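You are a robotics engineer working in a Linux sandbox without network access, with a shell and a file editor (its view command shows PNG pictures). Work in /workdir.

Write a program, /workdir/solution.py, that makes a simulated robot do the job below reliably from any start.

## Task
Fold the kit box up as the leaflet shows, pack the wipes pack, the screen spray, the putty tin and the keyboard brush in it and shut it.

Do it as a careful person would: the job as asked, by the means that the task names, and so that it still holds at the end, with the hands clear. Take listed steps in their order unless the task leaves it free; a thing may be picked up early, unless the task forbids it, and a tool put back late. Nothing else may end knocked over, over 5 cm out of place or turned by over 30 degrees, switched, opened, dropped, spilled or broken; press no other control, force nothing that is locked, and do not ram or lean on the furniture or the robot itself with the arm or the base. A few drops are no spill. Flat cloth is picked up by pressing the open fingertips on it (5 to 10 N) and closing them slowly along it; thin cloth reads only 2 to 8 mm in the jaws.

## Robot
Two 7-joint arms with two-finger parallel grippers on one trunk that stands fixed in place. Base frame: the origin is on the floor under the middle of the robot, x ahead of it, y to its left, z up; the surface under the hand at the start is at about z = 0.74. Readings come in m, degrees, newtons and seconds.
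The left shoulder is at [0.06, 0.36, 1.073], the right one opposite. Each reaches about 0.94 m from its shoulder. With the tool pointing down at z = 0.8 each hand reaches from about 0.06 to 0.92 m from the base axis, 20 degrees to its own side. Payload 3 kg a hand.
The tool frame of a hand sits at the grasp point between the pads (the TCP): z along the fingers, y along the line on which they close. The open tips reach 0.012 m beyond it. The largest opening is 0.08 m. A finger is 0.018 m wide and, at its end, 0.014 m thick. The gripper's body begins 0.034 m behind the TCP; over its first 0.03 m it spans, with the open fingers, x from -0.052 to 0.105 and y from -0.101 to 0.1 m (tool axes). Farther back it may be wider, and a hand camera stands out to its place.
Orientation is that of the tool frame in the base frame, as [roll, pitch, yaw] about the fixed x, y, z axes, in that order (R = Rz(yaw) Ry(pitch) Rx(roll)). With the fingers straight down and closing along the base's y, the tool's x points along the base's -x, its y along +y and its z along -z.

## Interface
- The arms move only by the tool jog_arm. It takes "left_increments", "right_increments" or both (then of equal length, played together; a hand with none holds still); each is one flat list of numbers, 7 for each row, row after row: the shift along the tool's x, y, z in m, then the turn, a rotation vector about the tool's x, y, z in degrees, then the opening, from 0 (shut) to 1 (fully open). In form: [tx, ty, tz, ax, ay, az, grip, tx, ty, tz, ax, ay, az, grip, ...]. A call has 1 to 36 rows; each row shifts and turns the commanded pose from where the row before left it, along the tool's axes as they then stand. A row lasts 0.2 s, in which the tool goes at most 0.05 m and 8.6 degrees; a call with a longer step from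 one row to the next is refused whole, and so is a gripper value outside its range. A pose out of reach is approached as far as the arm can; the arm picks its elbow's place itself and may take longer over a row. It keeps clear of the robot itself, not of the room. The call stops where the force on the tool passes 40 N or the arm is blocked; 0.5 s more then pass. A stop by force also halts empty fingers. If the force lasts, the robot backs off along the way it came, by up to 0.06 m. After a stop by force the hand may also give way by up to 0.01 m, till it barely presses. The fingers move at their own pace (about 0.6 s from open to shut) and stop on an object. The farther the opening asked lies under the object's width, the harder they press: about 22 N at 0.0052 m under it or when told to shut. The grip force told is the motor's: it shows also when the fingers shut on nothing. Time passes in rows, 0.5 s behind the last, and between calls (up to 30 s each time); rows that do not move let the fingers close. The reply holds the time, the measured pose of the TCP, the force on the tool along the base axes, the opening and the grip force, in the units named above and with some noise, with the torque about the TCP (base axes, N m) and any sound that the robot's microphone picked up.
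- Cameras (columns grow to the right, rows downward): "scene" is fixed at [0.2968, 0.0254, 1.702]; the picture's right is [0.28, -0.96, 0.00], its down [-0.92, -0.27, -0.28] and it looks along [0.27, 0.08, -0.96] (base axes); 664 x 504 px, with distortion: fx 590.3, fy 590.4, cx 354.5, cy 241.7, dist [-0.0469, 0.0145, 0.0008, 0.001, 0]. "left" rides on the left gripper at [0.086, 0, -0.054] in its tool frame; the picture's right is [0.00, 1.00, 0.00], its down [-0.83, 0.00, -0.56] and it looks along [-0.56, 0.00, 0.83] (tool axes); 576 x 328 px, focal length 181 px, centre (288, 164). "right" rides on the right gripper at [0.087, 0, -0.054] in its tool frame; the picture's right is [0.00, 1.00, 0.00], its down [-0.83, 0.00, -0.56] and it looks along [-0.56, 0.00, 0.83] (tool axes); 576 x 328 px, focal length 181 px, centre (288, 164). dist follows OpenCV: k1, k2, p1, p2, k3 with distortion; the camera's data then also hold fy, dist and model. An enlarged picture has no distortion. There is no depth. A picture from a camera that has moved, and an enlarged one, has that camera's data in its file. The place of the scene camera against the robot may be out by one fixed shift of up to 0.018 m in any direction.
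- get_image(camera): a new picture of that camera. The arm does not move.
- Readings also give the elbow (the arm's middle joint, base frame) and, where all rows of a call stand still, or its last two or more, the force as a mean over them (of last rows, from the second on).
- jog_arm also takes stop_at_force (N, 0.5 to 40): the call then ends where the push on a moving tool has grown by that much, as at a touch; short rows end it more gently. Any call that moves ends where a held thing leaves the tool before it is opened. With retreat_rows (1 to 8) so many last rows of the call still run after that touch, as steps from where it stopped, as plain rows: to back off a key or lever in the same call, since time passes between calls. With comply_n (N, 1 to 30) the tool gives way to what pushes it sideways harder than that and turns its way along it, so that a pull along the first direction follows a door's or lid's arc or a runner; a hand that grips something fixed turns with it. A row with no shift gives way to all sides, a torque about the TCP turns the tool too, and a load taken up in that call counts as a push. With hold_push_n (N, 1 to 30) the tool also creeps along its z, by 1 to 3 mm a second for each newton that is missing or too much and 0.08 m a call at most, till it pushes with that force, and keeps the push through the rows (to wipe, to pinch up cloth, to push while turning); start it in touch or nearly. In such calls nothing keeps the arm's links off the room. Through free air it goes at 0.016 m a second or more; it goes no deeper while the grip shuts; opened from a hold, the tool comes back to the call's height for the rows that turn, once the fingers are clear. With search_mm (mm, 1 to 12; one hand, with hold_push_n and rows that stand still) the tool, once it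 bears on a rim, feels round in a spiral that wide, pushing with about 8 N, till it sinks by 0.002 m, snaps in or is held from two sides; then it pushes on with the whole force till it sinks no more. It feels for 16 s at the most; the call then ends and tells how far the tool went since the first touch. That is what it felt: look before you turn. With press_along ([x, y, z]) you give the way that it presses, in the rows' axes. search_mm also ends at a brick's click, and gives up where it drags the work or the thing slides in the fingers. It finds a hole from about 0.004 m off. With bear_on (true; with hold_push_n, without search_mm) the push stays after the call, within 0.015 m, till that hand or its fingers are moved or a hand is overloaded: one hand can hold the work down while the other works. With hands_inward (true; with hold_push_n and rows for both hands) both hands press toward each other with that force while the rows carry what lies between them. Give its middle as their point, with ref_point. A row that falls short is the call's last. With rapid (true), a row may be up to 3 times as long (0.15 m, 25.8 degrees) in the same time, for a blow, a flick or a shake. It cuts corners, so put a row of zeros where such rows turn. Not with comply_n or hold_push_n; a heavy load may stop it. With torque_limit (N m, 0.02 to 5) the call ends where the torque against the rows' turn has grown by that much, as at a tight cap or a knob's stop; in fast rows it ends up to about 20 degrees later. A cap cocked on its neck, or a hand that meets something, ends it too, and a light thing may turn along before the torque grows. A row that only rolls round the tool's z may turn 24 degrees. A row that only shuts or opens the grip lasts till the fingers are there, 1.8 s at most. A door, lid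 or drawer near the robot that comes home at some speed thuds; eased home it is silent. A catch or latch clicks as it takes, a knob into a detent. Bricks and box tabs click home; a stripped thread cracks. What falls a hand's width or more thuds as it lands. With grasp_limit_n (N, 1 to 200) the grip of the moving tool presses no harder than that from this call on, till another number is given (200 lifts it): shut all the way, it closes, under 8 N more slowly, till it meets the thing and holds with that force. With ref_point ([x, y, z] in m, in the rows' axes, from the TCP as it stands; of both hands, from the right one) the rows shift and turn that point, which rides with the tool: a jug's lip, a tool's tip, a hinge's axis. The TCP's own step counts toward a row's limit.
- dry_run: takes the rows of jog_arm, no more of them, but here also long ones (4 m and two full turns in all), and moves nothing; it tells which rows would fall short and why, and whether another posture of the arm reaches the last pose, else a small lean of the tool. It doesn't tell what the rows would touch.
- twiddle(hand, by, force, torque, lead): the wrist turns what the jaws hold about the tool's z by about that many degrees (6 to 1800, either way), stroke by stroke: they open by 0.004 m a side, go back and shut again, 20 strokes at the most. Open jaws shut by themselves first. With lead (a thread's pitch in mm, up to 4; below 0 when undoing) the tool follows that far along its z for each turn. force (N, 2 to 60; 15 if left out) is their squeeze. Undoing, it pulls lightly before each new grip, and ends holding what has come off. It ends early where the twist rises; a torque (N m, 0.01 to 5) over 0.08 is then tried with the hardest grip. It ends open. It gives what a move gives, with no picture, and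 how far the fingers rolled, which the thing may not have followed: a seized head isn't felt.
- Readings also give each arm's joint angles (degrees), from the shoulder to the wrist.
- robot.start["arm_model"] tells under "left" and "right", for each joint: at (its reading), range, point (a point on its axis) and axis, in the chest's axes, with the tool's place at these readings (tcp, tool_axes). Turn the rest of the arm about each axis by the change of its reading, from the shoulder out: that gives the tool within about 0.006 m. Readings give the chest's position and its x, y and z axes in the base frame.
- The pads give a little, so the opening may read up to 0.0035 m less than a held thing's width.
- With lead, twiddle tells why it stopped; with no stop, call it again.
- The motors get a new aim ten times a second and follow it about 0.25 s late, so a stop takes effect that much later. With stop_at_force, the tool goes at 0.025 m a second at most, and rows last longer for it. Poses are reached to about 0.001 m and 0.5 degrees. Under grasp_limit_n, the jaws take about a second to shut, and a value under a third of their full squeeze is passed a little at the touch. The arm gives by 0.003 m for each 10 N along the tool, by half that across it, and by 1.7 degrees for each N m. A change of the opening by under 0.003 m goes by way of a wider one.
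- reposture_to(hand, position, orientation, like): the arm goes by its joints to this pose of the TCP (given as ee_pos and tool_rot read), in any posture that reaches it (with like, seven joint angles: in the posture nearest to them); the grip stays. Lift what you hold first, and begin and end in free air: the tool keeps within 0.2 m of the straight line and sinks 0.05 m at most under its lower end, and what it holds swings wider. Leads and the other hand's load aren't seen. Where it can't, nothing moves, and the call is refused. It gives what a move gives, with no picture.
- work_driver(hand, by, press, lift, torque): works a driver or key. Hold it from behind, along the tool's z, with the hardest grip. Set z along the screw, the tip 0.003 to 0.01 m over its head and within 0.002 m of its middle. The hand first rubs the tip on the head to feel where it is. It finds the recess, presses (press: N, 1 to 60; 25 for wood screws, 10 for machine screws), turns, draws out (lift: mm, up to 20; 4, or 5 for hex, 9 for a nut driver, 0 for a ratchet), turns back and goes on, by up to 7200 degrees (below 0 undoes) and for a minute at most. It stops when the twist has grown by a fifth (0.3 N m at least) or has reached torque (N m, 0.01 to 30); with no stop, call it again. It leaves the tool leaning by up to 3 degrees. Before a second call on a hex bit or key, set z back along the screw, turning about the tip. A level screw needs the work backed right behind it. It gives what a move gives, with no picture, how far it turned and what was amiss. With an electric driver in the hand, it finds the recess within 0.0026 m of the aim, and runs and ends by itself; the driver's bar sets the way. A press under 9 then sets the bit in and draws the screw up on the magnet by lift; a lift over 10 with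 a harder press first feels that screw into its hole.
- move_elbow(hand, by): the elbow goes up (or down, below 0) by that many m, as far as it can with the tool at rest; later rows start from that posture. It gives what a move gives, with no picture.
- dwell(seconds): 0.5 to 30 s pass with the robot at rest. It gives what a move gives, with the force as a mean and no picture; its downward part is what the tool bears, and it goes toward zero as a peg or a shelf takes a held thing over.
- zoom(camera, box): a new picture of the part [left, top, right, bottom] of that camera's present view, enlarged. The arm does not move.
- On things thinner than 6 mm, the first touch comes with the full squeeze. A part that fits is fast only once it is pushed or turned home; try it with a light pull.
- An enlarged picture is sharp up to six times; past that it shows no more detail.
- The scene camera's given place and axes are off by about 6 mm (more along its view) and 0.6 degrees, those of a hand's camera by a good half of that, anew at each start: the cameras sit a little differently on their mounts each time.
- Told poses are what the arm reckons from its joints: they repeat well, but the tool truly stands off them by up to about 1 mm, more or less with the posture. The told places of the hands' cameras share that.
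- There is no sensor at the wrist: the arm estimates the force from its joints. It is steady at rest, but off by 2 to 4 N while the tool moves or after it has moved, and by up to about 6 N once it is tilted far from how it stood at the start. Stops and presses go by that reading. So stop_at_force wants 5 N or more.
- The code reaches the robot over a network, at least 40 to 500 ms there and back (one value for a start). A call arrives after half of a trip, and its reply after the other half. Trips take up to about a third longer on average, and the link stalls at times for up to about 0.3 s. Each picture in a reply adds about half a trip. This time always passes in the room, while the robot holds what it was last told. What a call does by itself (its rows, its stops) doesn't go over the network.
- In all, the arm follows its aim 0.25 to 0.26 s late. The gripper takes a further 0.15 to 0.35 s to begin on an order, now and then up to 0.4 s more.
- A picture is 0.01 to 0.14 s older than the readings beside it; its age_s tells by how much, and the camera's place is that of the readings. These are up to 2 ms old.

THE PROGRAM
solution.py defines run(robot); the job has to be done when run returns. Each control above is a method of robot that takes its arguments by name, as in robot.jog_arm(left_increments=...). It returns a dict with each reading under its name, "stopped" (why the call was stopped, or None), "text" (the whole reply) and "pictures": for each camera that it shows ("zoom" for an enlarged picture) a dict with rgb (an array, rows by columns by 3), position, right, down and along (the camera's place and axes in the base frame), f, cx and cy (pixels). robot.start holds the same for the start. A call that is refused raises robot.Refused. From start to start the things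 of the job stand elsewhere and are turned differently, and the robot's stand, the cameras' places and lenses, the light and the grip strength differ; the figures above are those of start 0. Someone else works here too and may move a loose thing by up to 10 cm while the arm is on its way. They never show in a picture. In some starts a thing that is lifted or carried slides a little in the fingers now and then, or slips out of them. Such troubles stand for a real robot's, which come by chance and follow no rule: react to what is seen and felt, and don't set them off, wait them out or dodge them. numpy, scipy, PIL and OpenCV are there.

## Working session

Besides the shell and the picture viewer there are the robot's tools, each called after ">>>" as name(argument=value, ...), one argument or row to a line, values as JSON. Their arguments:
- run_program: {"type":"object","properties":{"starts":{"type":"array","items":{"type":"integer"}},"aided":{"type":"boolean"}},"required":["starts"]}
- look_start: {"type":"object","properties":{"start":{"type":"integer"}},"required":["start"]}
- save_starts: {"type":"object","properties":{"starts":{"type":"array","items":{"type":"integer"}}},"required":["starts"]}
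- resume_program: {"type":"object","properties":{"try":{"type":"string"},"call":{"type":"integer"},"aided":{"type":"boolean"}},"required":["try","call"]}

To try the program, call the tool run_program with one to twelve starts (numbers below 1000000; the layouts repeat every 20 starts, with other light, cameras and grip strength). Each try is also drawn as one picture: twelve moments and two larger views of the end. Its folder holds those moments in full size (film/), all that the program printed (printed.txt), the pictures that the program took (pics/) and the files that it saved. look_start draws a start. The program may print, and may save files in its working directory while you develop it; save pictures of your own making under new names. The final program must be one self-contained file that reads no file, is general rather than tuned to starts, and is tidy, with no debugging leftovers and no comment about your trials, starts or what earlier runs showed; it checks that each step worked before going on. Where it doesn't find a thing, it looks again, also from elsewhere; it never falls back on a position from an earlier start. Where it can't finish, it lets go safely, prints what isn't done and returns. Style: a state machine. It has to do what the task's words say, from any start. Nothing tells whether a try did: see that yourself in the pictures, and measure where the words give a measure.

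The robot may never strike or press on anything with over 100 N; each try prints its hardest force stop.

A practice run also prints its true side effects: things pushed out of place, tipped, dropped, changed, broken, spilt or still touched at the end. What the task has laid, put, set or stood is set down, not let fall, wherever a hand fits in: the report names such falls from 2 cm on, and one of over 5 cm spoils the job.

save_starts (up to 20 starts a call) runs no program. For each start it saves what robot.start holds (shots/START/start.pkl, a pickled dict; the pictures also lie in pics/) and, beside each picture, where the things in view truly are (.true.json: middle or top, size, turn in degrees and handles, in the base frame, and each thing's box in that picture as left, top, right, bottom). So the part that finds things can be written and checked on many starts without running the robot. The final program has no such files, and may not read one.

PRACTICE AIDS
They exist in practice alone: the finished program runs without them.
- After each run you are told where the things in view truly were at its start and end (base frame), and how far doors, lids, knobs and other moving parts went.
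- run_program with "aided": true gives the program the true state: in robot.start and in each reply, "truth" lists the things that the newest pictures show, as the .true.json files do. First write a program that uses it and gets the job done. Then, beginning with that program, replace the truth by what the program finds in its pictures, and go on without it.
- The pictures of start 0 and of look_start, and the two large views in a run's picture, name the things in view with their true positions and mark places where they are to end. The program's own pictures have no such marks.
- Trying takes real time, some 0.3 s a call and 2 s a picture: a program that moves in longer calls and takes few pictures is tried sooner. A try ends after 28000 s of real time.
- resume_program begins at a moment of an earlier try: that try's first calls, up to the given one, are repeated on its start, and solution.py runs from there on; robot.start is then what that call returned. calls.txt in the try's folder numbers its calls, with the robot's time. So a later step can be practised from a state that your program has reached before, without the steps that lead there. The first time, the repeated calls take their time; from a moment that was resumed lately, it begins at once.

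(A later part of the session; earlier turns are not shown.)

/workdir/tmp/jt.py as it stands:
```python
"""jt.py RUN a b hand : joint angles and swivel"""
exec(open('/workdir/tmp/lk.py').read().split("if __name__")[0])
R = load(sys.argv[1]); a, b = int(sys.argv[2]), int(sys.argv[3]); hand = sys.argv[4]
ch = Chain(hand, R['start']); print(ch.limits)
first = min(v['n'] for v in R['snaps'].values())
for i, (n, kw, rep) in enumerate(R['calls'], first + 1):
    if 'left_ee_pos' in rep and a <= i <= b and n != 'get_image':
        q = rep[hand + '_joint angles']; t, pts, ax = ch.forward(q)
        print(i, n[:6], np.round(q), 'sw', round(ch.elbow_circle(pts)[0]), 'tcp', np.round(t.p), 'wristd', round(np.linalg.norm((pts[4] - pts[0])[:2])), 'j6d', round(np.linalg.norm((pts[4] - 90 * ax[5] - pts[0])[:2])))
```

>>> run_program(
  starts=[3,5,10],
  aided=true,
)

```text
start 3: the program ran to its end; ended at 620 s after 368 calls; force stops 0; side effects: none; picture: runs/086_start3/film.png
truly, at the start (base frame, m): kit box middle [0.422, -0.013, 0.741], turned 18.0 degrees; wipes pack middle [0.614, 0.031, 0.75], turned 116.0 degrees; kit box inside top [0.421, -0.011, 0.743], turned 18.0 degrees; screen spray middle [0.608, 0.134, 0.75], turned -77.0 degrees; putty tin middle [0.513, -0.254, 0.75], turned 88.0 degrees; keyboard brush middle [0.638, -0.227, 0.749], turned -102.0 degrees; kit box right back ear middle [0.487, 0.122, 0.741], turned to 0.0 degrees (shut 90.0, open 0.0); kit box inner wall middle [0.473, -0.169, 0.741], turned to 0.0 degrees (shut 90.0, open 0.0); kit box right lid wing middle [0.444, 0.221, 0.741], turned to 0.0 degrees (shut 90.0, open 0.0); kit box right side middle [0.521, 0.019, 0.741], turned to -0.0 degrees (shut 90.0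, open 0.0); kit box back wall middle [0.388, 0.09, 0.741], turned to -0.0 degrees (shut 90.0, open 0.0); kit box wall top middle [0.465, -0.143, 0.741], turned to -0.0 degrees (shut 90.0, open 0.0); kit box right front ear middle [0.555, -0.085, 0.741], turned to -0.0 degrees (shut 90.0, open 0.0); kit box lid middle [0.356, 0.189, 0.741], turned to 0.0 degrees (shut 90.0, open 0.0); folded teal t-shirt middle [0.464, -0.479, 0.769], turned -89.0 degrees; kit box front wall middle [0.456, -0.116, 0.741], turned to -0.0 degrees (shut 90.0, open 0.0)
truly, at the end (base frame, m): kit box inside top [0.51, -0.143, 0.743], turned -10.0 degrees; kit box wall top middle [0.496, -0.225, 0.791], turned to 89.1 degrees (shut 90.0, open 0.0); kit box lid middle [0.511, -0.141, 0.787], turned to 92.1 degrees (shut 90.0, open 0.0); kit box inner wall middle [0.496, -0.221, 0.766], turned to 90.0 degrees (shut 90.0, open 0.0); kit box front wall middle [0.495, -0.228, 0.766], turned to 89.4 degrees (shut 90.0, open 0.0); kit box left lid wing middle [0.436, -0.13, 0.768], turned to 87.8 degrees (shut 90.0, open 0.0); kit box left side middle [0.432, -0.132, 0.766], turned to 89.5 degrees (shut 90.0, open 0.0); kit box right side middle [0.588, -0.159, 0.766], turned to 89.5 degrees (shut 90.0, open 0.0); kit box back wall middle [0.524, -0.062, 0.766], turned to 90.4 degrees (shut 90.0, open 0.0); box leaflet middle [0.812, 0.033, 0.873], turned -93.0 degrees; folded teal t-shirt middle [0.464, -0.479, 0.769], turned -89.0 degrees; folded teal t-shirt middle [0.469, -0.472, 0.75], turned -91.0 degrees
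truly, parts that move: kit box right back ear turns from 90 (shut) to 0 (open) degrees: 0 at the start, -35.5 to 172 on the way, 90.1 at the end; kit box inner wall turns from 90 (shut) to 0 (open) degrees: 0 at the start, 0 to 109.1 on the way, 90 at the end; kit box right lid wing turns from 90 (shut) to 0 (open) degrees: 0 at the start, -0.1 to 172 on the way, 92.3 at the end; kit box right side turns from 90 (shut) to 0 (open) degrees: -0 at the start, -0 to 150 on the way, 89.5 at the end; kit box back wall turns from 90 (shut) to 0 (open) degrees: -0 at the start, -4.1 to 90.6 on the way, 90.4 at the end; kit box wall top turns from 90 (shut) to 0 (open) degrees: -0 at the start, -0 to 97.5 on the way, 89.1 at the end; kit box right front ear turns from 90 (shut) to 0 (open) degrees: -0 at the start, -35 to 139.5 on the way, 89.6 at the end; kit box lid turns from 90 (shut) to 0 (open) degrees: 0 at the start, -2.5 to 92.1 on the way, 92.1 at the end
survey: reposture_to was refused: it found no way there; nothing moved
TROUBLE survey reposture_to was refused: it found no way there; nothing moved
su0! su4 pb19 ssw19 fsw56 ffe69 sfw87 rfw103 lfw108 mr123 fbe139 slf157 clf204(gap18) rbw223 pt242 pt254 cp260 pt263 pt276 cp282 pt285 pt298 cp304 pt307 pt319 cp325 tts328 sl340 cl364

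start 5: the program ran to its end; ended at 693 s after 383 calls; force stops 0; side effects: none; picture: runs/086_start5/film.png
truly, at the start (base frame, m): kit box middle [0.416, -0.025, 0.741], turned -18.0 degrees; wipes pack middle [0.655, 0.117, 0.75], turned 100.0 degrees; kit box inside top [0.417, -0.023, 0.743], turned -18.0 degrees; screen spray middle [0.666, 0.242, 0.75], turned -11.0 degrees; putty tin middle [0.603, -0.117, 0.75], turned -88.0 degrees; keyboard brush middle [0.681, -0.043, 0.749], turned 9.0 degrees; kit box lid flap middle [0.51, 0.272, 0.741], turned to 0.0 degrees (shut 90.0, open 0.0); kit box lid middle [0.48, 0.177, 0.741], turned to 0.0 degrees (shut 90.0, open 0.0); kit box right lid wing middle [0.57, 0.152, 0.741], turned to 0.0 degrees (shut 90.0, open 0.0); kit box left lid wing middle [0.392, 0.209, 0.741], turned to 0.0 degrees (shut 90.0, open 0.0); kit box right front ear middle [0.482, -0.161, 0.741], turned to -0.0 degrees (shut 90.0, open 0.0); kit box back wall middle [0.449, 0.079, 0.741], turned to -0.0 degrees (shut 90.0, open 0.0); kit box right back ear middle [0.548, 0.047, 0.741], turned to 0.0 degrees (shut 90.0, open 0.0); kit box wall top middle [0.375, -0.155, 0.741], turned to -0.0 degrees (shut 90.0, open 0.0); kit box front wall middle [0.384, -0.129, 0.741], turned to -0.0 degrees (shut 90.0, open 0.0); kit box inner wall middle [0.367, -0.182, 0.741], turned to 0.0 degrees (shut 90.0, open 0.0)
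truly, at the end (base frame, m): kit box inside top [0.51, -0.145, 0.743], turned -8.0 degrees; kit box wall top middle [0.499, -0.227, 0.791], turned to 89.3 degrees (shut 90.0, open 0.0); kit box lid middle [0.51, -0.142, 0.787], turned to 92.1 degrees (shut 90.0, open 0.0); kit box inner wall middle [0.499, -0.223, 0.766], turned to 89.8 degrees (shut 90.0, open 0.0); kit box front wall middle [0.498, -0.23, 0.766], turned to 89.4 degrees (shut 90.0, open 0.0); kit box left lid wing middle [0.435, -0.134, 0.768], turned to 87.8 degrees (shut 90.0, open 0.0); kit box left side middle [0.431, -0.136, 0.766], turned to 89.5 degrees (shut 90.0, open 0.0); kit box right side middle [0.588, -0.157, 0.766], turned to 89.8 degrees (shut 90.0, open 0.0); kit box back wall middle [0.52, -0.063, 0.766], turned to 90.3 degrees (shut 90.0, open 0.0); folded teal t-shirt middle [0.514, -0.479, 0.769], turned -89.0 degrees; folded teal t-shirt middle [0.519, -0.472, 0.75], turned -91.0 degrees; box leaflet middle [0.87, -0.003, 0.873], turned -90.0 degrees
truly, parts that move: kit box lid flap turns from 90 (shut) to 0 (open) degrees: 0 at the start, 0 to 172 on the way, 98 at the end; kit box lid turns from 90 (shut) to 0 (open) degrees: 0 at the start, -3.2 to 92.1 on the way, 92.1 at the end; kit box right lid wing turns from 90 (shut) to 0 (open) degrees: 0 at the start, 0 to 172 on the way, 92.6 at the end; kit box left lid wing turns from 90 (shut) to 0 (open) degrees: 0 at the start, -0.1 to 94.9 on the way, 87.8 at the end; kit box right front ear turns from 90 (shut) to 0 (open) degrees: -0 at the start, -36.4 to 137.4 on the way, 89.6 at the end; kit box back wall turns from 90 (shut) to 0 (open) degrees: -0 at the start, -5.9 to 90.5 on the way, 90.3 at the end; kit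 box right back ear turns from 90 (shut) to 0 (open) degrees: 0 at the start, -36.9 to 169.3 on the way, 85.1 at the end; kit box wall top turns from 90 (shut) to 0 (open) degrees: -0 at the start, -0 to 97.5 on the way, 89.3 at the end

su0 pb15 ssw28 fsw64 ffe77 sfw96 rfw112 lfw118 mr132 fbe151 slf169 clf217(gap19) rbw236 pt254 pt266 cp272 pt275 pt287 cp293 pt296 pt312 cp318 pt321 pt333 cp339 tts342 sl355 cl380

start 10: the program ran to its end; ended at 455 s after 275 calls; force stops 2, the hardest at 40 N; side effects: none; picture: runs/086_start10/film.png
truly, at the start (base frame, m): kit box middle [0.39, -0.07, 0.741], turned 12.0 degrees; wipes pack middle [0.592, 0.093, 0.75], turned -163.0 degrees; kit box inside top [0.389, -0.068, 0.743], turned 12.0 degrees; screen spray middle [0.487, 0.263, 0.75], turned -12.0 degrees; putty tin middle [0.623, -0.226, 0.75], turned -169.0 degrees; keyboard brush middle [0.614, 0.019, 0.749], turned 170.0 degrees; kit box inner wall middle [0.424, -0.23, 0.741], turned to 0.0 degrees (shut 90.0, open 0.0); kit box wall top middle [0.418, -0.203, 0.741], turned to -0.0 degrees (shut 90.0, open 0.0); kit box right front ear middle [0.514, -0.156, 0.741], turned to -0.0 degrees (shut 90.0, open 0.0); kit box front wall middle [0.412, -0.176, 0.741], turned to -0.0 degrees (shut 90.0, open 0.0); kit box right side middle [0.491, -0.048, 0.741], turned to -0.0 degrees (shut 90.0, open 0.0); kit box left front ear middle [0.311, -0.199, 0.741], turned to -0.0 degrees (shut 90.0, open 0.0); kit box left side middle [0.288, -0.092, 0.741], turned to -0.0 degrees (shut 90.0, open 0.0); folded teal t-shirt middle [0.464, -0.479, 0.769], turned -89.0 degrees; box leaflet middle [0.788, 0.071, 0.873], turned -93.0 degrees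; folded teal t-shirt middle [0.469, -0.472, 0.75], turned -91.0 degrees
truly, at the end (base frame, m): kit box middle [0.433, -0.179, 0.741], turned 5.0 degrees; wipes pack middle [0.592, 0.093, 0.75], turned -163.0 degrees; kit box inside top [0.432, -0.177, 0.743], turned 5.0 degrees; putty tin middle [0.623, -0.226, 0.75], turned -169.0 degrees; keyboard brush middle [0.614, 0.019, 0.749], turned 170.0 degrees; kit box lid flap middle [0.41, 0.063, 0.871], turned to 97.7 degrees (shut 90.0, open 0.0); kit box wall top middle [0.44, -0.26, 0.791], turned to 81.4 degrees (shut 90.0, open 0.0); kit box inner wall middle [0.44, -0.256, 0.767], turned to 97.7 degrees (shut 90.0, open 0.0); kit box front wall middle [0.441, -0.263, 0.766], turned to 89.5 degrees (shut 90.0, open 0.0); kit box left front ear middle [0.39, -0.264, 0.767], turned to 89.6 degrees (shut 90.0, open 0.0); kit box lid middle [0.414, 0.011, 0.812], turned to 1.4 degrees (shut 90.0, open 0.0); kit box right lid wing middle [0.489, 0.01, 0.829], turned to 91.9 degrees (shut 90.0, open 0.0); kit box left lid wing middle [0.328, -0.002, 0.825], turned to 46.4 degrees (shut 90.0, open 0.0); kit box left side middle [0.354, -0.187, 0.766], turned to 89.0 degrees (shut 90.0, open 0.0); kit box right side middle [0.512, -0.171, 0.766], turned to 89.2 degrees (shut 90.0, open 0.0); kit box left back ear middle [0.373, -0.103, 0.766], turned to 89.1 degrees (shut 90.0, open 0.0)
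truly, parts that move: kit box inner wall turns from 90 (shut) to 0 (open) degrees: 0 at the start, 0 to 110.3 on the way, 97.7 at the end; kit box wall top turns from 90 (shut) to 0 (open) degrees: -0 at the start, -0 to 96.9 on the way, 81.4 at the end; kit box right front ear turns from 90 (shut) to 0 (open) degrees: -0 at the start, -38.6 to 137.5 on the way, 89.6 at the end; kit box front wall turns from 90 (shut) to 0 (open) degrees: -0 at the start, -0 to 90.5 on the way, 89.5 at the end; kit box right side turns from 90 (shut) to 0 (open) degrees: -0 at the start, -0 to 150.8 on the way, 89.2 at the end; kit box left front ear turns from 90 (shut) to 0 (open) degrees: -0 at the start, -43.5 to 141.6 on the way, 89.6 at the end; kit box left side turns from 90 (shut) to 0 (open) degrees: -0 at the start, -0 to 152.2 on the way, 89 at the end; kit box back wall turns from 90 (shut) to 0 (open) degrees: -0 at the start, -10.9 to 86.5 on the way, 32.5 at the end
lock front wall: a move ended early: stopped in row 5 (right hand): the force on the tool passed its limit at 40 N (the readings are from after the stop); the commanded pose is now the measured one
raise back wall: a move ended early: stopped in row 19 (right hand): the force on the tool passed its limit at 40 N (the readings are from after the stop); the commanded pose is now the measured one
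TROUBLE lock_front_wall a move ended early: stopped in row 5 (right hand): the force on the tool passed its limit at 40 N (the readings are from after the stop); the commanded pose is now the measured one
TROUBLE raise_back_wall a move ended early: stopped in row 19 (right hand): the force on the tool passed its limit at 40 N (the readings are from after the stop); the commanded pose is now the measured one
TROUBLE raise_back_wall the box is not where it was
su0 pb15 ssw28(gap8) fsw65 ffe78 sfw95 rfw112 lfw117! lfw121 mr157 fbe173 slf192 clf239(gap17) rbw258! rbw271!
```

```bash
cd /workdir && grep -n -B3 -A5 "TROUBLE" runs/086_start10/log.txt | cut -c1-250; python3 tmp/cl.py 086_start10 113 157 | cut -c1-220; cat tmp/cl.py
```

```text
19-== start_front_wall #95-112 t=170 gap 141('bar', 'block') fmax 19 sw[45, 65]
20-== roll_front_wall #112-117 t=186 gap 31('bar', 'bar') fmax 16 sw[45, 63]
21-   ! 119 ['stopped in row 5 (right hand): the force on the tool passed its limit at 40 N (the readings are from after the stop); the commanded pose is now the measured one']
22:TROUBLE lock_front_wall a move ended early: stopped in row 5 (right hand): the force on the tool passed its limit at 40 N (the readings are from after the stop); the commanded pose is now the measured one
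23- at #119 t=189 F[-41 -79 29][0 -1 -3]w9 D[42 114 15][-1 3 -0]w80 fbe=-19 ffe=90 fw=1 fr=90 in=109 nfe=90 nw=90 ri=71 box[2.2 2.  2. ] tilt0
24-== lock_front_wall #117-119 t=189 gap 30('bar', 'bar') fmax 13 sw[45, 63]
25-   ! 149 ['heard: click, click']
26-== lock_front_wall #121-157 t=256 gap 47('bar', 'wrist') fmax 25 sw[48, 65]
27-  things #162 kb[237. -77.]e[-1. -4.] pt[ 203. -319.]e[-2. -3.] ss[156. 189.]e[ 1. -0.] wp[229.   3.]e[-0. -1.]
--
40-== crease_lid_flaps #239-258 t=421 gap 17('block', 'block') fmax 35 sw[64, 55]
41-  look #261 sh0.95/256 at 430,-178,5 err[-1.6  0.2] -0.7 ri=90/82 in=90/97 fl=95/98 fbe=86 fw=92/92 nbe=90 nw=47/46
42-   ! 267 ['stopped in row 19 (right hand): the force on the tool passed its limit at 40 N (the readings are from after the stop); the commanded pose is now the measured one']
43:TROUBLE raise_back_wall a move ended early: stopped in row 19 (right hand): the force on the tool passed its limit at 40 N (the readings are from after the stop); the commanded pose is now the measured one
44- at #267 t=445 F[1 -80 38][0 0 -0]w9 D[62 561 260][2 1 1]w80 ba=32 fbe=88 ffe=90 fw=89 fr=90 in=99 nbe=89 nfe=90 nw=89 ri=82 box[ 2.6 -0.3  2. ] tilt0
45-== raise_back_wall #258-267 t=445 gap 88('bar', 'j6') fmax 5 sw[60, 41]
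46-  look #275 sh0.31/108 at 430,-178,5 err[-2.5  1.3] 0.3 ri=90/81 in=90/98 fl=95/98 fbe=86 fw=92/92 nbe=90 nw=47/46
47:TROUBLE raise_back_wall the box is not where it was
48- at #275 t=455 F[1 -80 97][0 -1 -1]w30 D[-1 261 142][-1 1 -1]w80 fw=89 fw=92 fl=98 fr=90 in=98 li=1 nfe=90 nw=89 nw=46 ri=81 box[ 2.5 -1.3  1. ] tilt0
49-== raise_back_wall #271-275 t=455 gap 180('block', 'bar') fmax 3 sw[56, 48]
113 jog12 F[-42.1 -218.5 62.7][1 1 1]w0 D[42.2 113.4 15.2][2 4 15]w80 box=[2 -1 1] fbe=-19 flw=1 fro=12 fs=82 inn=1 nbe=-21 nfe=74 rim=8 tilt=0
114 jog2 F[-42.1 -212.6 29.7][-0 0 1]w0 D[42.2 113.4 15.2][1 3 15]w80
115 jog13 F[-41.5 -150.9 75 ][-1 -3 1]w43 D[42.1 113.6 15.2][1 5 13]w80 box=[2 -1 1] fbe=-19 ffe=71 flw=1 fro=26 fs=82 inn=15 nfe=74 rim=73 tilt=0
116 jog13 F[-41.7 -84 63.2][1 -0 7]w44 D[42.1 113.6 15.2][1 4 12]w80 box=[1 -1 1] fbe=-19 ffe=106 flw=1 fro=85 inn=13 nfe=103 ns=84 rim=74 tilt=0
117 jog20 F[-41.6 -74.4 30.1][-1 -5 10]w22 D[42.2 113.9 15.2][1 5 11]w80 box=[1 -1 1] fbe=-19 ffe=90 flw=1 fro=90 inn=61 nfe=90 ns=91 rim=97 tilt=0
118 jog2 F[-41.6 -72.7 26.6][-1 -2 1]w27 D[42.1 113.6 15.2][1 3 12]w80 box=[1 -1 1] fbe=-19 ffe=90 flw=1 fro=90 inn=58 nfe=90 ns=90 rim=97 tilt=0
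119 jog5 F[-41.1 -78.8 29.4][0 -1 -3]w9 D[42.4 114.1 15.4][-1 3 -0]w80 box=[2 2 2] fbe=-19 ffe=90 flw=1 fro=90 inn=109 nfe=90 ns=90 rim=71 tilt=0
120 jog13 F[-41.2 -78.8 29.3][0 -0 -1]w9 D[41 113.6 205.9][-1 1 1]w80 bac=-1 box=[2 2 2] fbe=-19 ffe=90 fro=90 fs=90 inn=108 nbe=-21 nfe=90 ns=90 rim=72 tilt=1
121 jog12 F[-42.1 -80.3 202.3][0 0 -2]w9 D[41.1 113.5 206.4][-1 0 -0]w80 bac=-2 box=[1 0 176] fbe=-19 ffe=90 fro=90 fs=90 inn=108 lid=-1 nfe=90 ns=90 rim=72 tilt=1
122 jog36 F[-41.2 -78.6 94.1][0 -1 0]w13 D[41 113.5 206.4][-1 1 1]w80 bac=1 box=[-2 -3 38] fbe=-19 ffe=90 fro=89 fs=90 inn=95 nbe=-21 nfe=90 ns=90 rim=74 tilt=9
123 jog24 F[-41.2 -78 27.2][-1 0 9]w14 D[41 113.6 206.5][1 2 1]w80 box=[2 1 1] fbe=-19 ffe=90 fro=89 fs=90 inn=100 nbe=-21 nfe=90 ns=90 rim=72 tilt=0
124 jog4 F[-41.3 -81.1 26.6][1 1 7]w9 D[41 113.7 206.5][0 1 1]w80 bac=-1 box=[2 0 2] fbe=-19 ffe=90 fro=90 fs=90 inn=110 nbe=-21 nfe=90 ns=90 rim=70 tilt=1
125 jog2 F[-41.5 -81.1 26.8][-1 1 -0]w10 D[41.1 113.6 206.4][-0 2 1]w80 box=[2 -1 2] fbe=-19 ffe=90 fro=90 fs=90 inn=108 nbe=-21 nfe=90 ns=90 rim=70 tilt=0
126 jog4 F[-41.4 -81.1 23.6][-1 -1 14]w10 D[41 113.6 206.5][1 0 -0]w80 box=[2 -1 1] fbe=-19 ffe=90 fro=90 fs=90 inn=108 nbe=-21 nfe=90 ns=90 rim=70 tilt=0
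127 jog3 F[-41.2 -81.1 21.1][-1 -1 14]w10 D[41 113.6 206.5][1 -0 -0]w80
128 jog3 F[-41.1 -81.1 20.3][-3 -3 20]w10 D[40.9 113.6 206.5][1 -0 -1]w80 box=[2 -1 1] fbe=-19 ffe=90 fro=90 fs=90 inn=109 nbe=-21 nfe=90 ns=90 rim=70 tilt=0
129 jog2 F[-41.1 -81.1 20.2][-3 -4 23]w10 D[40.9 113.6 206.6][1 0 -1]w80
130 jog5 F[-41.2 -76.8 20.9][-0 -1 -0]w14 D[41.1 113.6 206.5][0 -1 -1]w80 box=[2 1 1] fbe=-19 ffe=90 fro=90 fs=90 inn=105 nbe=-21 nfe=90 ns=90 rim=70 tilt=0
131 jog4 F[-41.7 -81.5 21.1][-0 1 -2]w9 D[41.1 113.6 206.5][-1 -1 -0]w80 box=[2 -1 2] fbe=-19 ffe=90 fro=90 fs=90 inn=110 nbe=-21 nfe=90 ns=90 rim=70 tilt=0
132 jog2 F[-41.7 -81 21.1][-0 -1 1]w9 D[41.1 113.6 206.4][1 -1 -0]w80 box=[3 -1 2] fbe=-19 ffe=90 fro=90 fs=90 inn=110 nbe=-21 nfe=90 ns=90 rim=71 tilt=0
133 jog4 F[-41.3 -81.1 20.1][1 -1 13]w11 D[41 113.6 206.5][1 -0 -2]w80 box=[2 -2 2] fbe=-19 ffe=90 fro=90 fs=90 inn=107 nbe=-21 nfe=90 ns=90 rim=70 tilt=0
134 jog3 F[-41.3 -81.1 20.1][1 -2 22]w11 D[40.9 113.6 206.5][0 -0 -2]w80
135 jog2 F[-41.3 -81.1 20.1][1 -3 24]w11 D[40.8 113.6 206.6][-0 -1 -2]w80
136 jog5 F[-41.1 -76.4 20.1][0 -2 3]w16 D[41.1 113.6 206.5][1 -1 -2]w80 box=[3 1 1] fbe=-19 ffe=90 fro=89 fs=90 inn=100 nbe=-21 nfe=90 ns=90 rim=73 tilt=0
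137 jog4 F[-41.5 -80.7 20.4][1 3 6]w9 D[41.1 113.6 206.5][1 0 -1]w80 bac=-1 box=[3 -0 3] fbe=-19 ffe=90 fro=90 fs=90 inn=110 nbe=-21 nfe=90 ns=90 rim=71 tilt=1
138 jog2 F[-41.5 -80.7 20.6][1 0 0]w10 D[41.1 113.6 206.4][1 -1 -1]w80 box=[3 -1 1] fbe=-19 ffe=90 fro=90 fs=90 inn=109 nbe=-21 nfe=90 ns=90 rim=70 tilt=0
139 jog4 F[-41.5 -80.6 20.1][-0 -2 18]w10 D[40.9 113.6 206.5][1 -1 -1]w80 box=[3 -1 2] fbe=-19 ffe=90 fro=90 fs=90 inn=108 nbe=-21 nfe=90 ns=90 rim=70 tilt=0
140 jog2 F[-41.5 -80.6 20.1][-1 -3 24]w10 D[40.8 113.6 206.6][1 -1 -1]w80 box=[3 -1 1] fbe=-19 ffe=90 fro=90 fs=90 inn=108 nbe=-21 nfe=90 ns=90 rim=70 tilt=0
141 jog5 F[-41.5 -76.5 20.4][0 -1 1]w14 D[41.1 113.6 206.5][-1 -1 -1]w80 box=[3 3 1] fbe=-19 ffe=90 fro=90 fs=90 inn=108 nbe=-21 nfe=90 ns=90 rim=70 tilt=0
142 jog4 F[-41 -80.6 20.2][-0 1 5]w9 D[41.1 113.6 206.5][-0 -0 -1]w80 bac=-1 box=[4 -0 2] fbe=-19 ffe=90 fro=90 fs=90 inn=109 nbe=-21 nfe=90 ns=90 rim=71 tilt=1
143 jog2 F[-40.9 -80.7 20.7][-0 -1 -1]w10 D[41.1 113.6 206.4][1 1 -1]w80 box=[4 -1 1] fbe=-19 ffe=90 fro=90 fs=90 inn=109 nbe=-21 nfe=90 ns=90 rim=70 tilt=0
144 jog4 F[-40.8 -80.7 20 ][-0 -2 18]w10 D[40.9 113.6 206.5][0 0 -1]w80 box=[4 -1 2] fbe=-19 ffe=90 fro=90 fs=90 inn=109 nbe=-21 nfe=90 ns=90 rim=70 tilt=0
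145 jog2 F[-40.8 -80.6 20 ][-1 -4 25]w10 D[40.8 113.6 206.6][-0 0 0]w80 box=[4 -1 1] fbe=-19 ffe=90 fro=90 fs=90 inn=109 nbe=-21 nfe=90 ns=90 rim=70 tilt=0
146 jog4 F[-41.1 -77.2 20.3][2 -3 5]w14 D[41.1 113.6 206.5][-2 1 0]w80 box=[4 2 1] fbe=-19 ffe=90 fro=89 fs=90 inn=104 nbe=-21 nfe=90 ns=90 rim=71 tilt=0
147 jog4 F[-41.3 -80.8 19.9][0 2 5]w9 D[41 113.6 206.5][-1 0 1]w80 box=[3 -0 2] fbe=-19 ffe=90 fro=90 fs=89 inn=105 nbe=-21 nfe=90 ns=90 rim=76 tilt=0
148 jog2 F[-41.4 -81.1 19.8][0 1 -1]w9 D[41.1 113.6 206.4][-2 0 1]w80 box=[3 -0 2] fbe=-19 ffe=90 fro=90 fs=89 inn=104 nbe=-21 nfe=90 ns=90 rim=77 tilt=0
149 jog4 F[-41.3 -80.9 19.1][0 -3 17]w10 D[40.9 113.5 206.5][-1 0 1]w80 box=[3 -0 2] fbe=-19 ffe=90 fro=90 fs=89 inn=100 nbe=-21 nfe=90 ns=90 rim=81 tilt=0
150 jog2 F[-41.3 -80.8 18.4][-1 -4 22]w10 D[40.9 113.5 206.6][-1 0 1]w80 box=[4 -0 2] fbe=-19 ffe=90 fro=90 fs=89 inn=94 nbe=-21 nfe=90 ns=90 rim=86 tilt=0
151 jog2 F[-41.1 -79.5 19.4][1 -0 -1]w26 D[41.1 113.6 206.5][-1 -0 0]w80 box=[4 -0 1] fbe=-19 ffe=90 fro=89 fs=89 inn=92 nbe=-21 nfe=90 ns=90 rim=88 tilt=0
152 jog14 F[0.6 -79.4 80.6][-1 -0 -0]w80 D[41.1 113.6 206.5][-0 1 1]w80
153 jog3 F[0.6 -79 65.3][0 -1 0]w80 D[41.1 113.6 206.5][-0 1 -1]w80
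154 jog4 F[0.7 -78.2 64.8][-1 -5 17]w80 D[40.9 113.6 206.5][-0 1 -1]w80 box=[4 -0 1] fbe=-19 ffe=90 fro=90 fs=89 inn=92 nbe=-21 nfe=90 ns=90 rim=88 tilt=0
155 jog2 F[0.7 -78.2 64.7][-0 -4 19]w80 D[40.9 113.6 206.5][-0 1 -1]w80
156 jog2 F[0.7 -78.2 64.7][-1 -4 22]w80 D[40.9 113.6 206.6][-0 1 -1]w80 box=[4 -0 1] fbe=-19 ffe=90 fro=90 fs=89 inn=91 nbe=-21 nfe=90 ns=90 rim=88 tilt=0
157 jog2 F[0.2 -79 76.6][1 -0 -1]w80 D[41.1 113.7 206.4][0 1 -1]w80 box=[4 -0 1] fbe=-19 ffe=90 fro=89 fs=89 inn=91 nbe=-21 nfe=90 ns=90 rim=88 tilt=0
"""cl.py RUN a b : calls in the box frame"""
exec(open('/workdir/tmp/lk.py').read().split("if __name__")[0])
exec(open('/workdir/dev/rec.py').read().split('def seg_gap')[0])
R = load(sys.argv[1]); a, b = (int(sys.argv[2]), int(sys.argv[3])) if len(sys.argv) > 3 else (0, 9999)
box = [mkbox(v['box']) for v in R['snaps'].values() if v['box']][0]
first = min(v['n'] for v in R['snaps'].values()); hands = HANDS[::-box.hand]; last = None
for i, (n, kw, rep) in enumerate(R['calls'], first + 1):
    for L in R['looks']:
        if L['n'] == i: box = mkbox(L['after'])
    if 'left_ee_pos' in rep and a <= i <= b and n not in ('get_image',):
        T = {}
        for t in rep.get('truth') or []:
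            if t['name'] == 'kit box': T['box'] = box.local(np.array(t['centre']) * 1000).round(); T['tilt'] = t['tilt']
            elif 'now' in t and abs(t['now']) > 0.6:
                w = t['name'].split()[2:]
                if w[0] in ('left', 'right'): w[0] = 'far' if (w[0] == 'right') == (box.hand > 0) else 'near'
                T[''.join(x[0] for x in w) if t['name'] not in TN else TN[t['name']][:3]] = round(t['now'])
        o = f'{i} {n[:3]}{max(len(kw.get(h + "_increments", [])) for h in HANDS) // 7}'
        for h, k in zip(hands, 'FD'):
            o += f" {k}{box.local(np.array(rep[h + '_ee_pos']) * 1000)}{(np.array(rep[h + '_ft_force']) @ box.axes).round()}w{rep[h + '_width'] * 1000:.0f}"
        t = ' '.join(f'{k}={v}' for k, v in sorted(T.items()))
        print(' '.join((o + ' ' + (t if t != last else '')).replace('. ', ' ').replace('.]', ']').split()).replace('[ ', '[')); last = t
```

```bash
cd /workdir && python3 tmp/cl.py 086_start10 259 275 | cut -c1-220; python3 tmp/jt.py 086_start10 262 270 right; head -12 runs/086_start3/log.txt | cut -c1-200
```

```text
259 jog12 F[1.1 -80.7 94.6][1 1 -2]w30 D[-0.8 259.2 142.2][-2 2 0]w40 box=[5 0 2] fla=98 flw=92 fro=90 fs=89 inn=97 lid=1 nbe=90 nlw=46 ns=89 rim=82 tilt=0
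262 jog1 F[-0.1 -80.8 76.6][1 1 -0]w30 D[-1.9 259.1 142.2][-1 2 -1]w40 box=[2 -0 2] ffe=90 fla=98 flw=92 fro=90 fs=89 inn=97 lid=1 nfe=90 ns=89 rim=82 tilt=0
263 jog10 F[0.1 -80.7 38.2][0 1 0]w30 D[-1.8 259.5 142.3][-0 1 -1]w40
264 jog2 F[0.1 -80.7 38.1][1 1 -0]w9 D[-1.8 259.5 142.3][-1 2 -1]w40 box=[2 -0 2] ffe=90 fla=98 flw=92 fro=90 fs=89 inn=99 lid=1 nfe=90 ns=89 rim=82 tilt=0
265 jog11 F[0.1 -80.8 38.2][0 -0 -1]w9 D[61.4 561.1 260.6][-0 -1 -1]w80 bac=-1 box=[2 -0 2] fbe=89 ffe=90 fro=90 fs=89 inn=99 nbe=90 nfe=90 ns=89 rim=82 tilt=0
266 jog33 F[-0.9 119.6 168.7][2 -2 4]w9 D[61.1 560.7 260.1][-1 0 -2]w80 bac=86 box=[1 85 87] fbe=89 ffe=90 fro=90 fs=89 inn=98 nbe=89 nfe=90 ns=89 rim=82 tilt=88
267 jog19 F[0.6 -80 38.5][0 0 -0]w9 D[61.7 560.6 260 ][2 1 1]w80 bac=32 box=[3 -0 2] fbe=88 ffe=90 fro=90 fs=89 inn=99 nbe=89 nfe=90 ns=89 rim=82 tilt=0
268 jog1 F[0.5 -80.5 38.4][1 0 -0]w9 D[61.6 560.4 260.1][-0 1 -1]w80
269 jog1 F[0.4 -81.6 38.5][2 1 0]w9 D[61.7 560.4 260.1][-0 1 -0]w80 bac=32 box=[3 -1 2] fbe=88 ffe=90 fro=90 fs=89 inn=99 nbe=89 nfe=90 ns=89 rim=82 tilt=0
270 jog2 F[0.3 -81.5 37.5][1 0 -0]w30 D[61.6 560.4 260.1][-0 2 -0]w80 bac=32 box=[3 -1 1] fbe=88 ffe=90 fro=90 fs=89 inn=98 nbe=89 nfe=90 ns=89 rim=81 tilt=0
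271 jog11 F[-0.6 -81.9 201.7][2 -1 -3]w30 D[61.8 560.4 260 ][0 1 -1]w80
272 jog11 F[0.4 -80.4 96.8][0 -1 -0]w30 D[-1.7 260.9 142.4][-2 2 1]w80 box=[3 -1 1] ffe=90 fla=98 flw=92 fro=90 inn=98 lid=1 nfe=90 nlw=46 ns=89 rim=81 tilt=0
273 mov0 F[0.5 -80.5 96.8][0 -1 -1]w30 D[-1.5 260.6 142.4][-1 1 -1]w80
[[-164.  -99. -164.    6. -164.  -33. -209.]
 [ 164.   99.  164.  174.  164.  179.  119.]]
262 jog_ar [-73.  44.  74. 150. -74.  44.  59.] sw 43 tcp [ 438. -259.  816.] wristd 340 j6d 421
263 jog_ar [-66.  48.  65. 148. -82.  42.  63.] sw 44 tcp [ 438. -258.  778.] wristd 346 j6d 430
264 jog_ar [-66.  48.  65. 148. -82.  42.  63.] sw 44 tcp [ 438. -258.  778.] wristd 346 j6d 430
265 jog_ar [-66.  48.  65. 148. -82.  42.  63.] sw 44 tcp [ 438. -258.  778.] wristd 346 j6d 430
266 jog_ar [ 25.  56.  43.  93. -60. 139.  80.] sw 35 tcp [419. -59. 909.] wristd 600 j6d 658
267 jog_ar [-64.  45.  64. 148. -80.  40.  63.] sw 41 tcp [ 438. -258.  779.] wristd 346 j6d 430
268 jog_ar [-64.  45.  64. 148. -80.  40.  63.] sw 41 tcp [ 438. -257.  779.] wristd 346 j6d 430
269 jog_ar [-64.  45.  64. 148. -80.  40.  63.] sw 41 tcp [ 438. -259.  779.] wristd 346 j6d 430
270 jog_ar [-64.  45.  63. 148. -81.  40.  64.] sw 41 tcp [ 438. -259.  778.] wristd 346 j6d 430
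TROUBLE survey reposture_to was refused: it found no way there; nothing moved
 at #2 t=5 F[90 -306 280][-1 0 1]w80 D[-0 210 192][1 -1 -1]w80  box[-3.4  8.   1. ] tilt0
== survey #0-2 t=5 gap 379('block', 'bar') fmax 2 sw[50, 0]
  things #19 kb[ 141. -273.]e[ 7. -0.] pt[  11. -259.]e[ 4. -1.] ss[224.  82.]e[2. 2.] wp[197. -17.]e[2. 2.]
== survey #4-19 t=24 gap 68('bar', 'bar') fmax 2 sw[21, 34]
== place_blank #19-19 t=24 gap 999() fmax 0 sw[21, 34]
  look #24 sh0.83/232 at 425,-13,19 err[ 2.6 -0.6] 0.8 
  look #40 sh0.68/188 at 431,-13,20 err[ 4.  -3.1] 0.8 fw=13/13 nw=0/3
  look #43 sh0.62/172 at 431,-13,20 err[ 3.6 -3.5] 0.8 fw=13/13 nw=0/3
  look #56 sh0.80/219 at 425,-12,19 err[ 0.6 -1.5] 0.4 fw=19/18 nw=16/13
== start_side_walls #19-56 t=85 gap 45('bar', 'j6') fmax 26 sw[47, 45]
  look #59 sh0.82/221 at 424,-11,19 err[ 0.3 -0.1] 0.2 fw=20/18 nw=17/13
```

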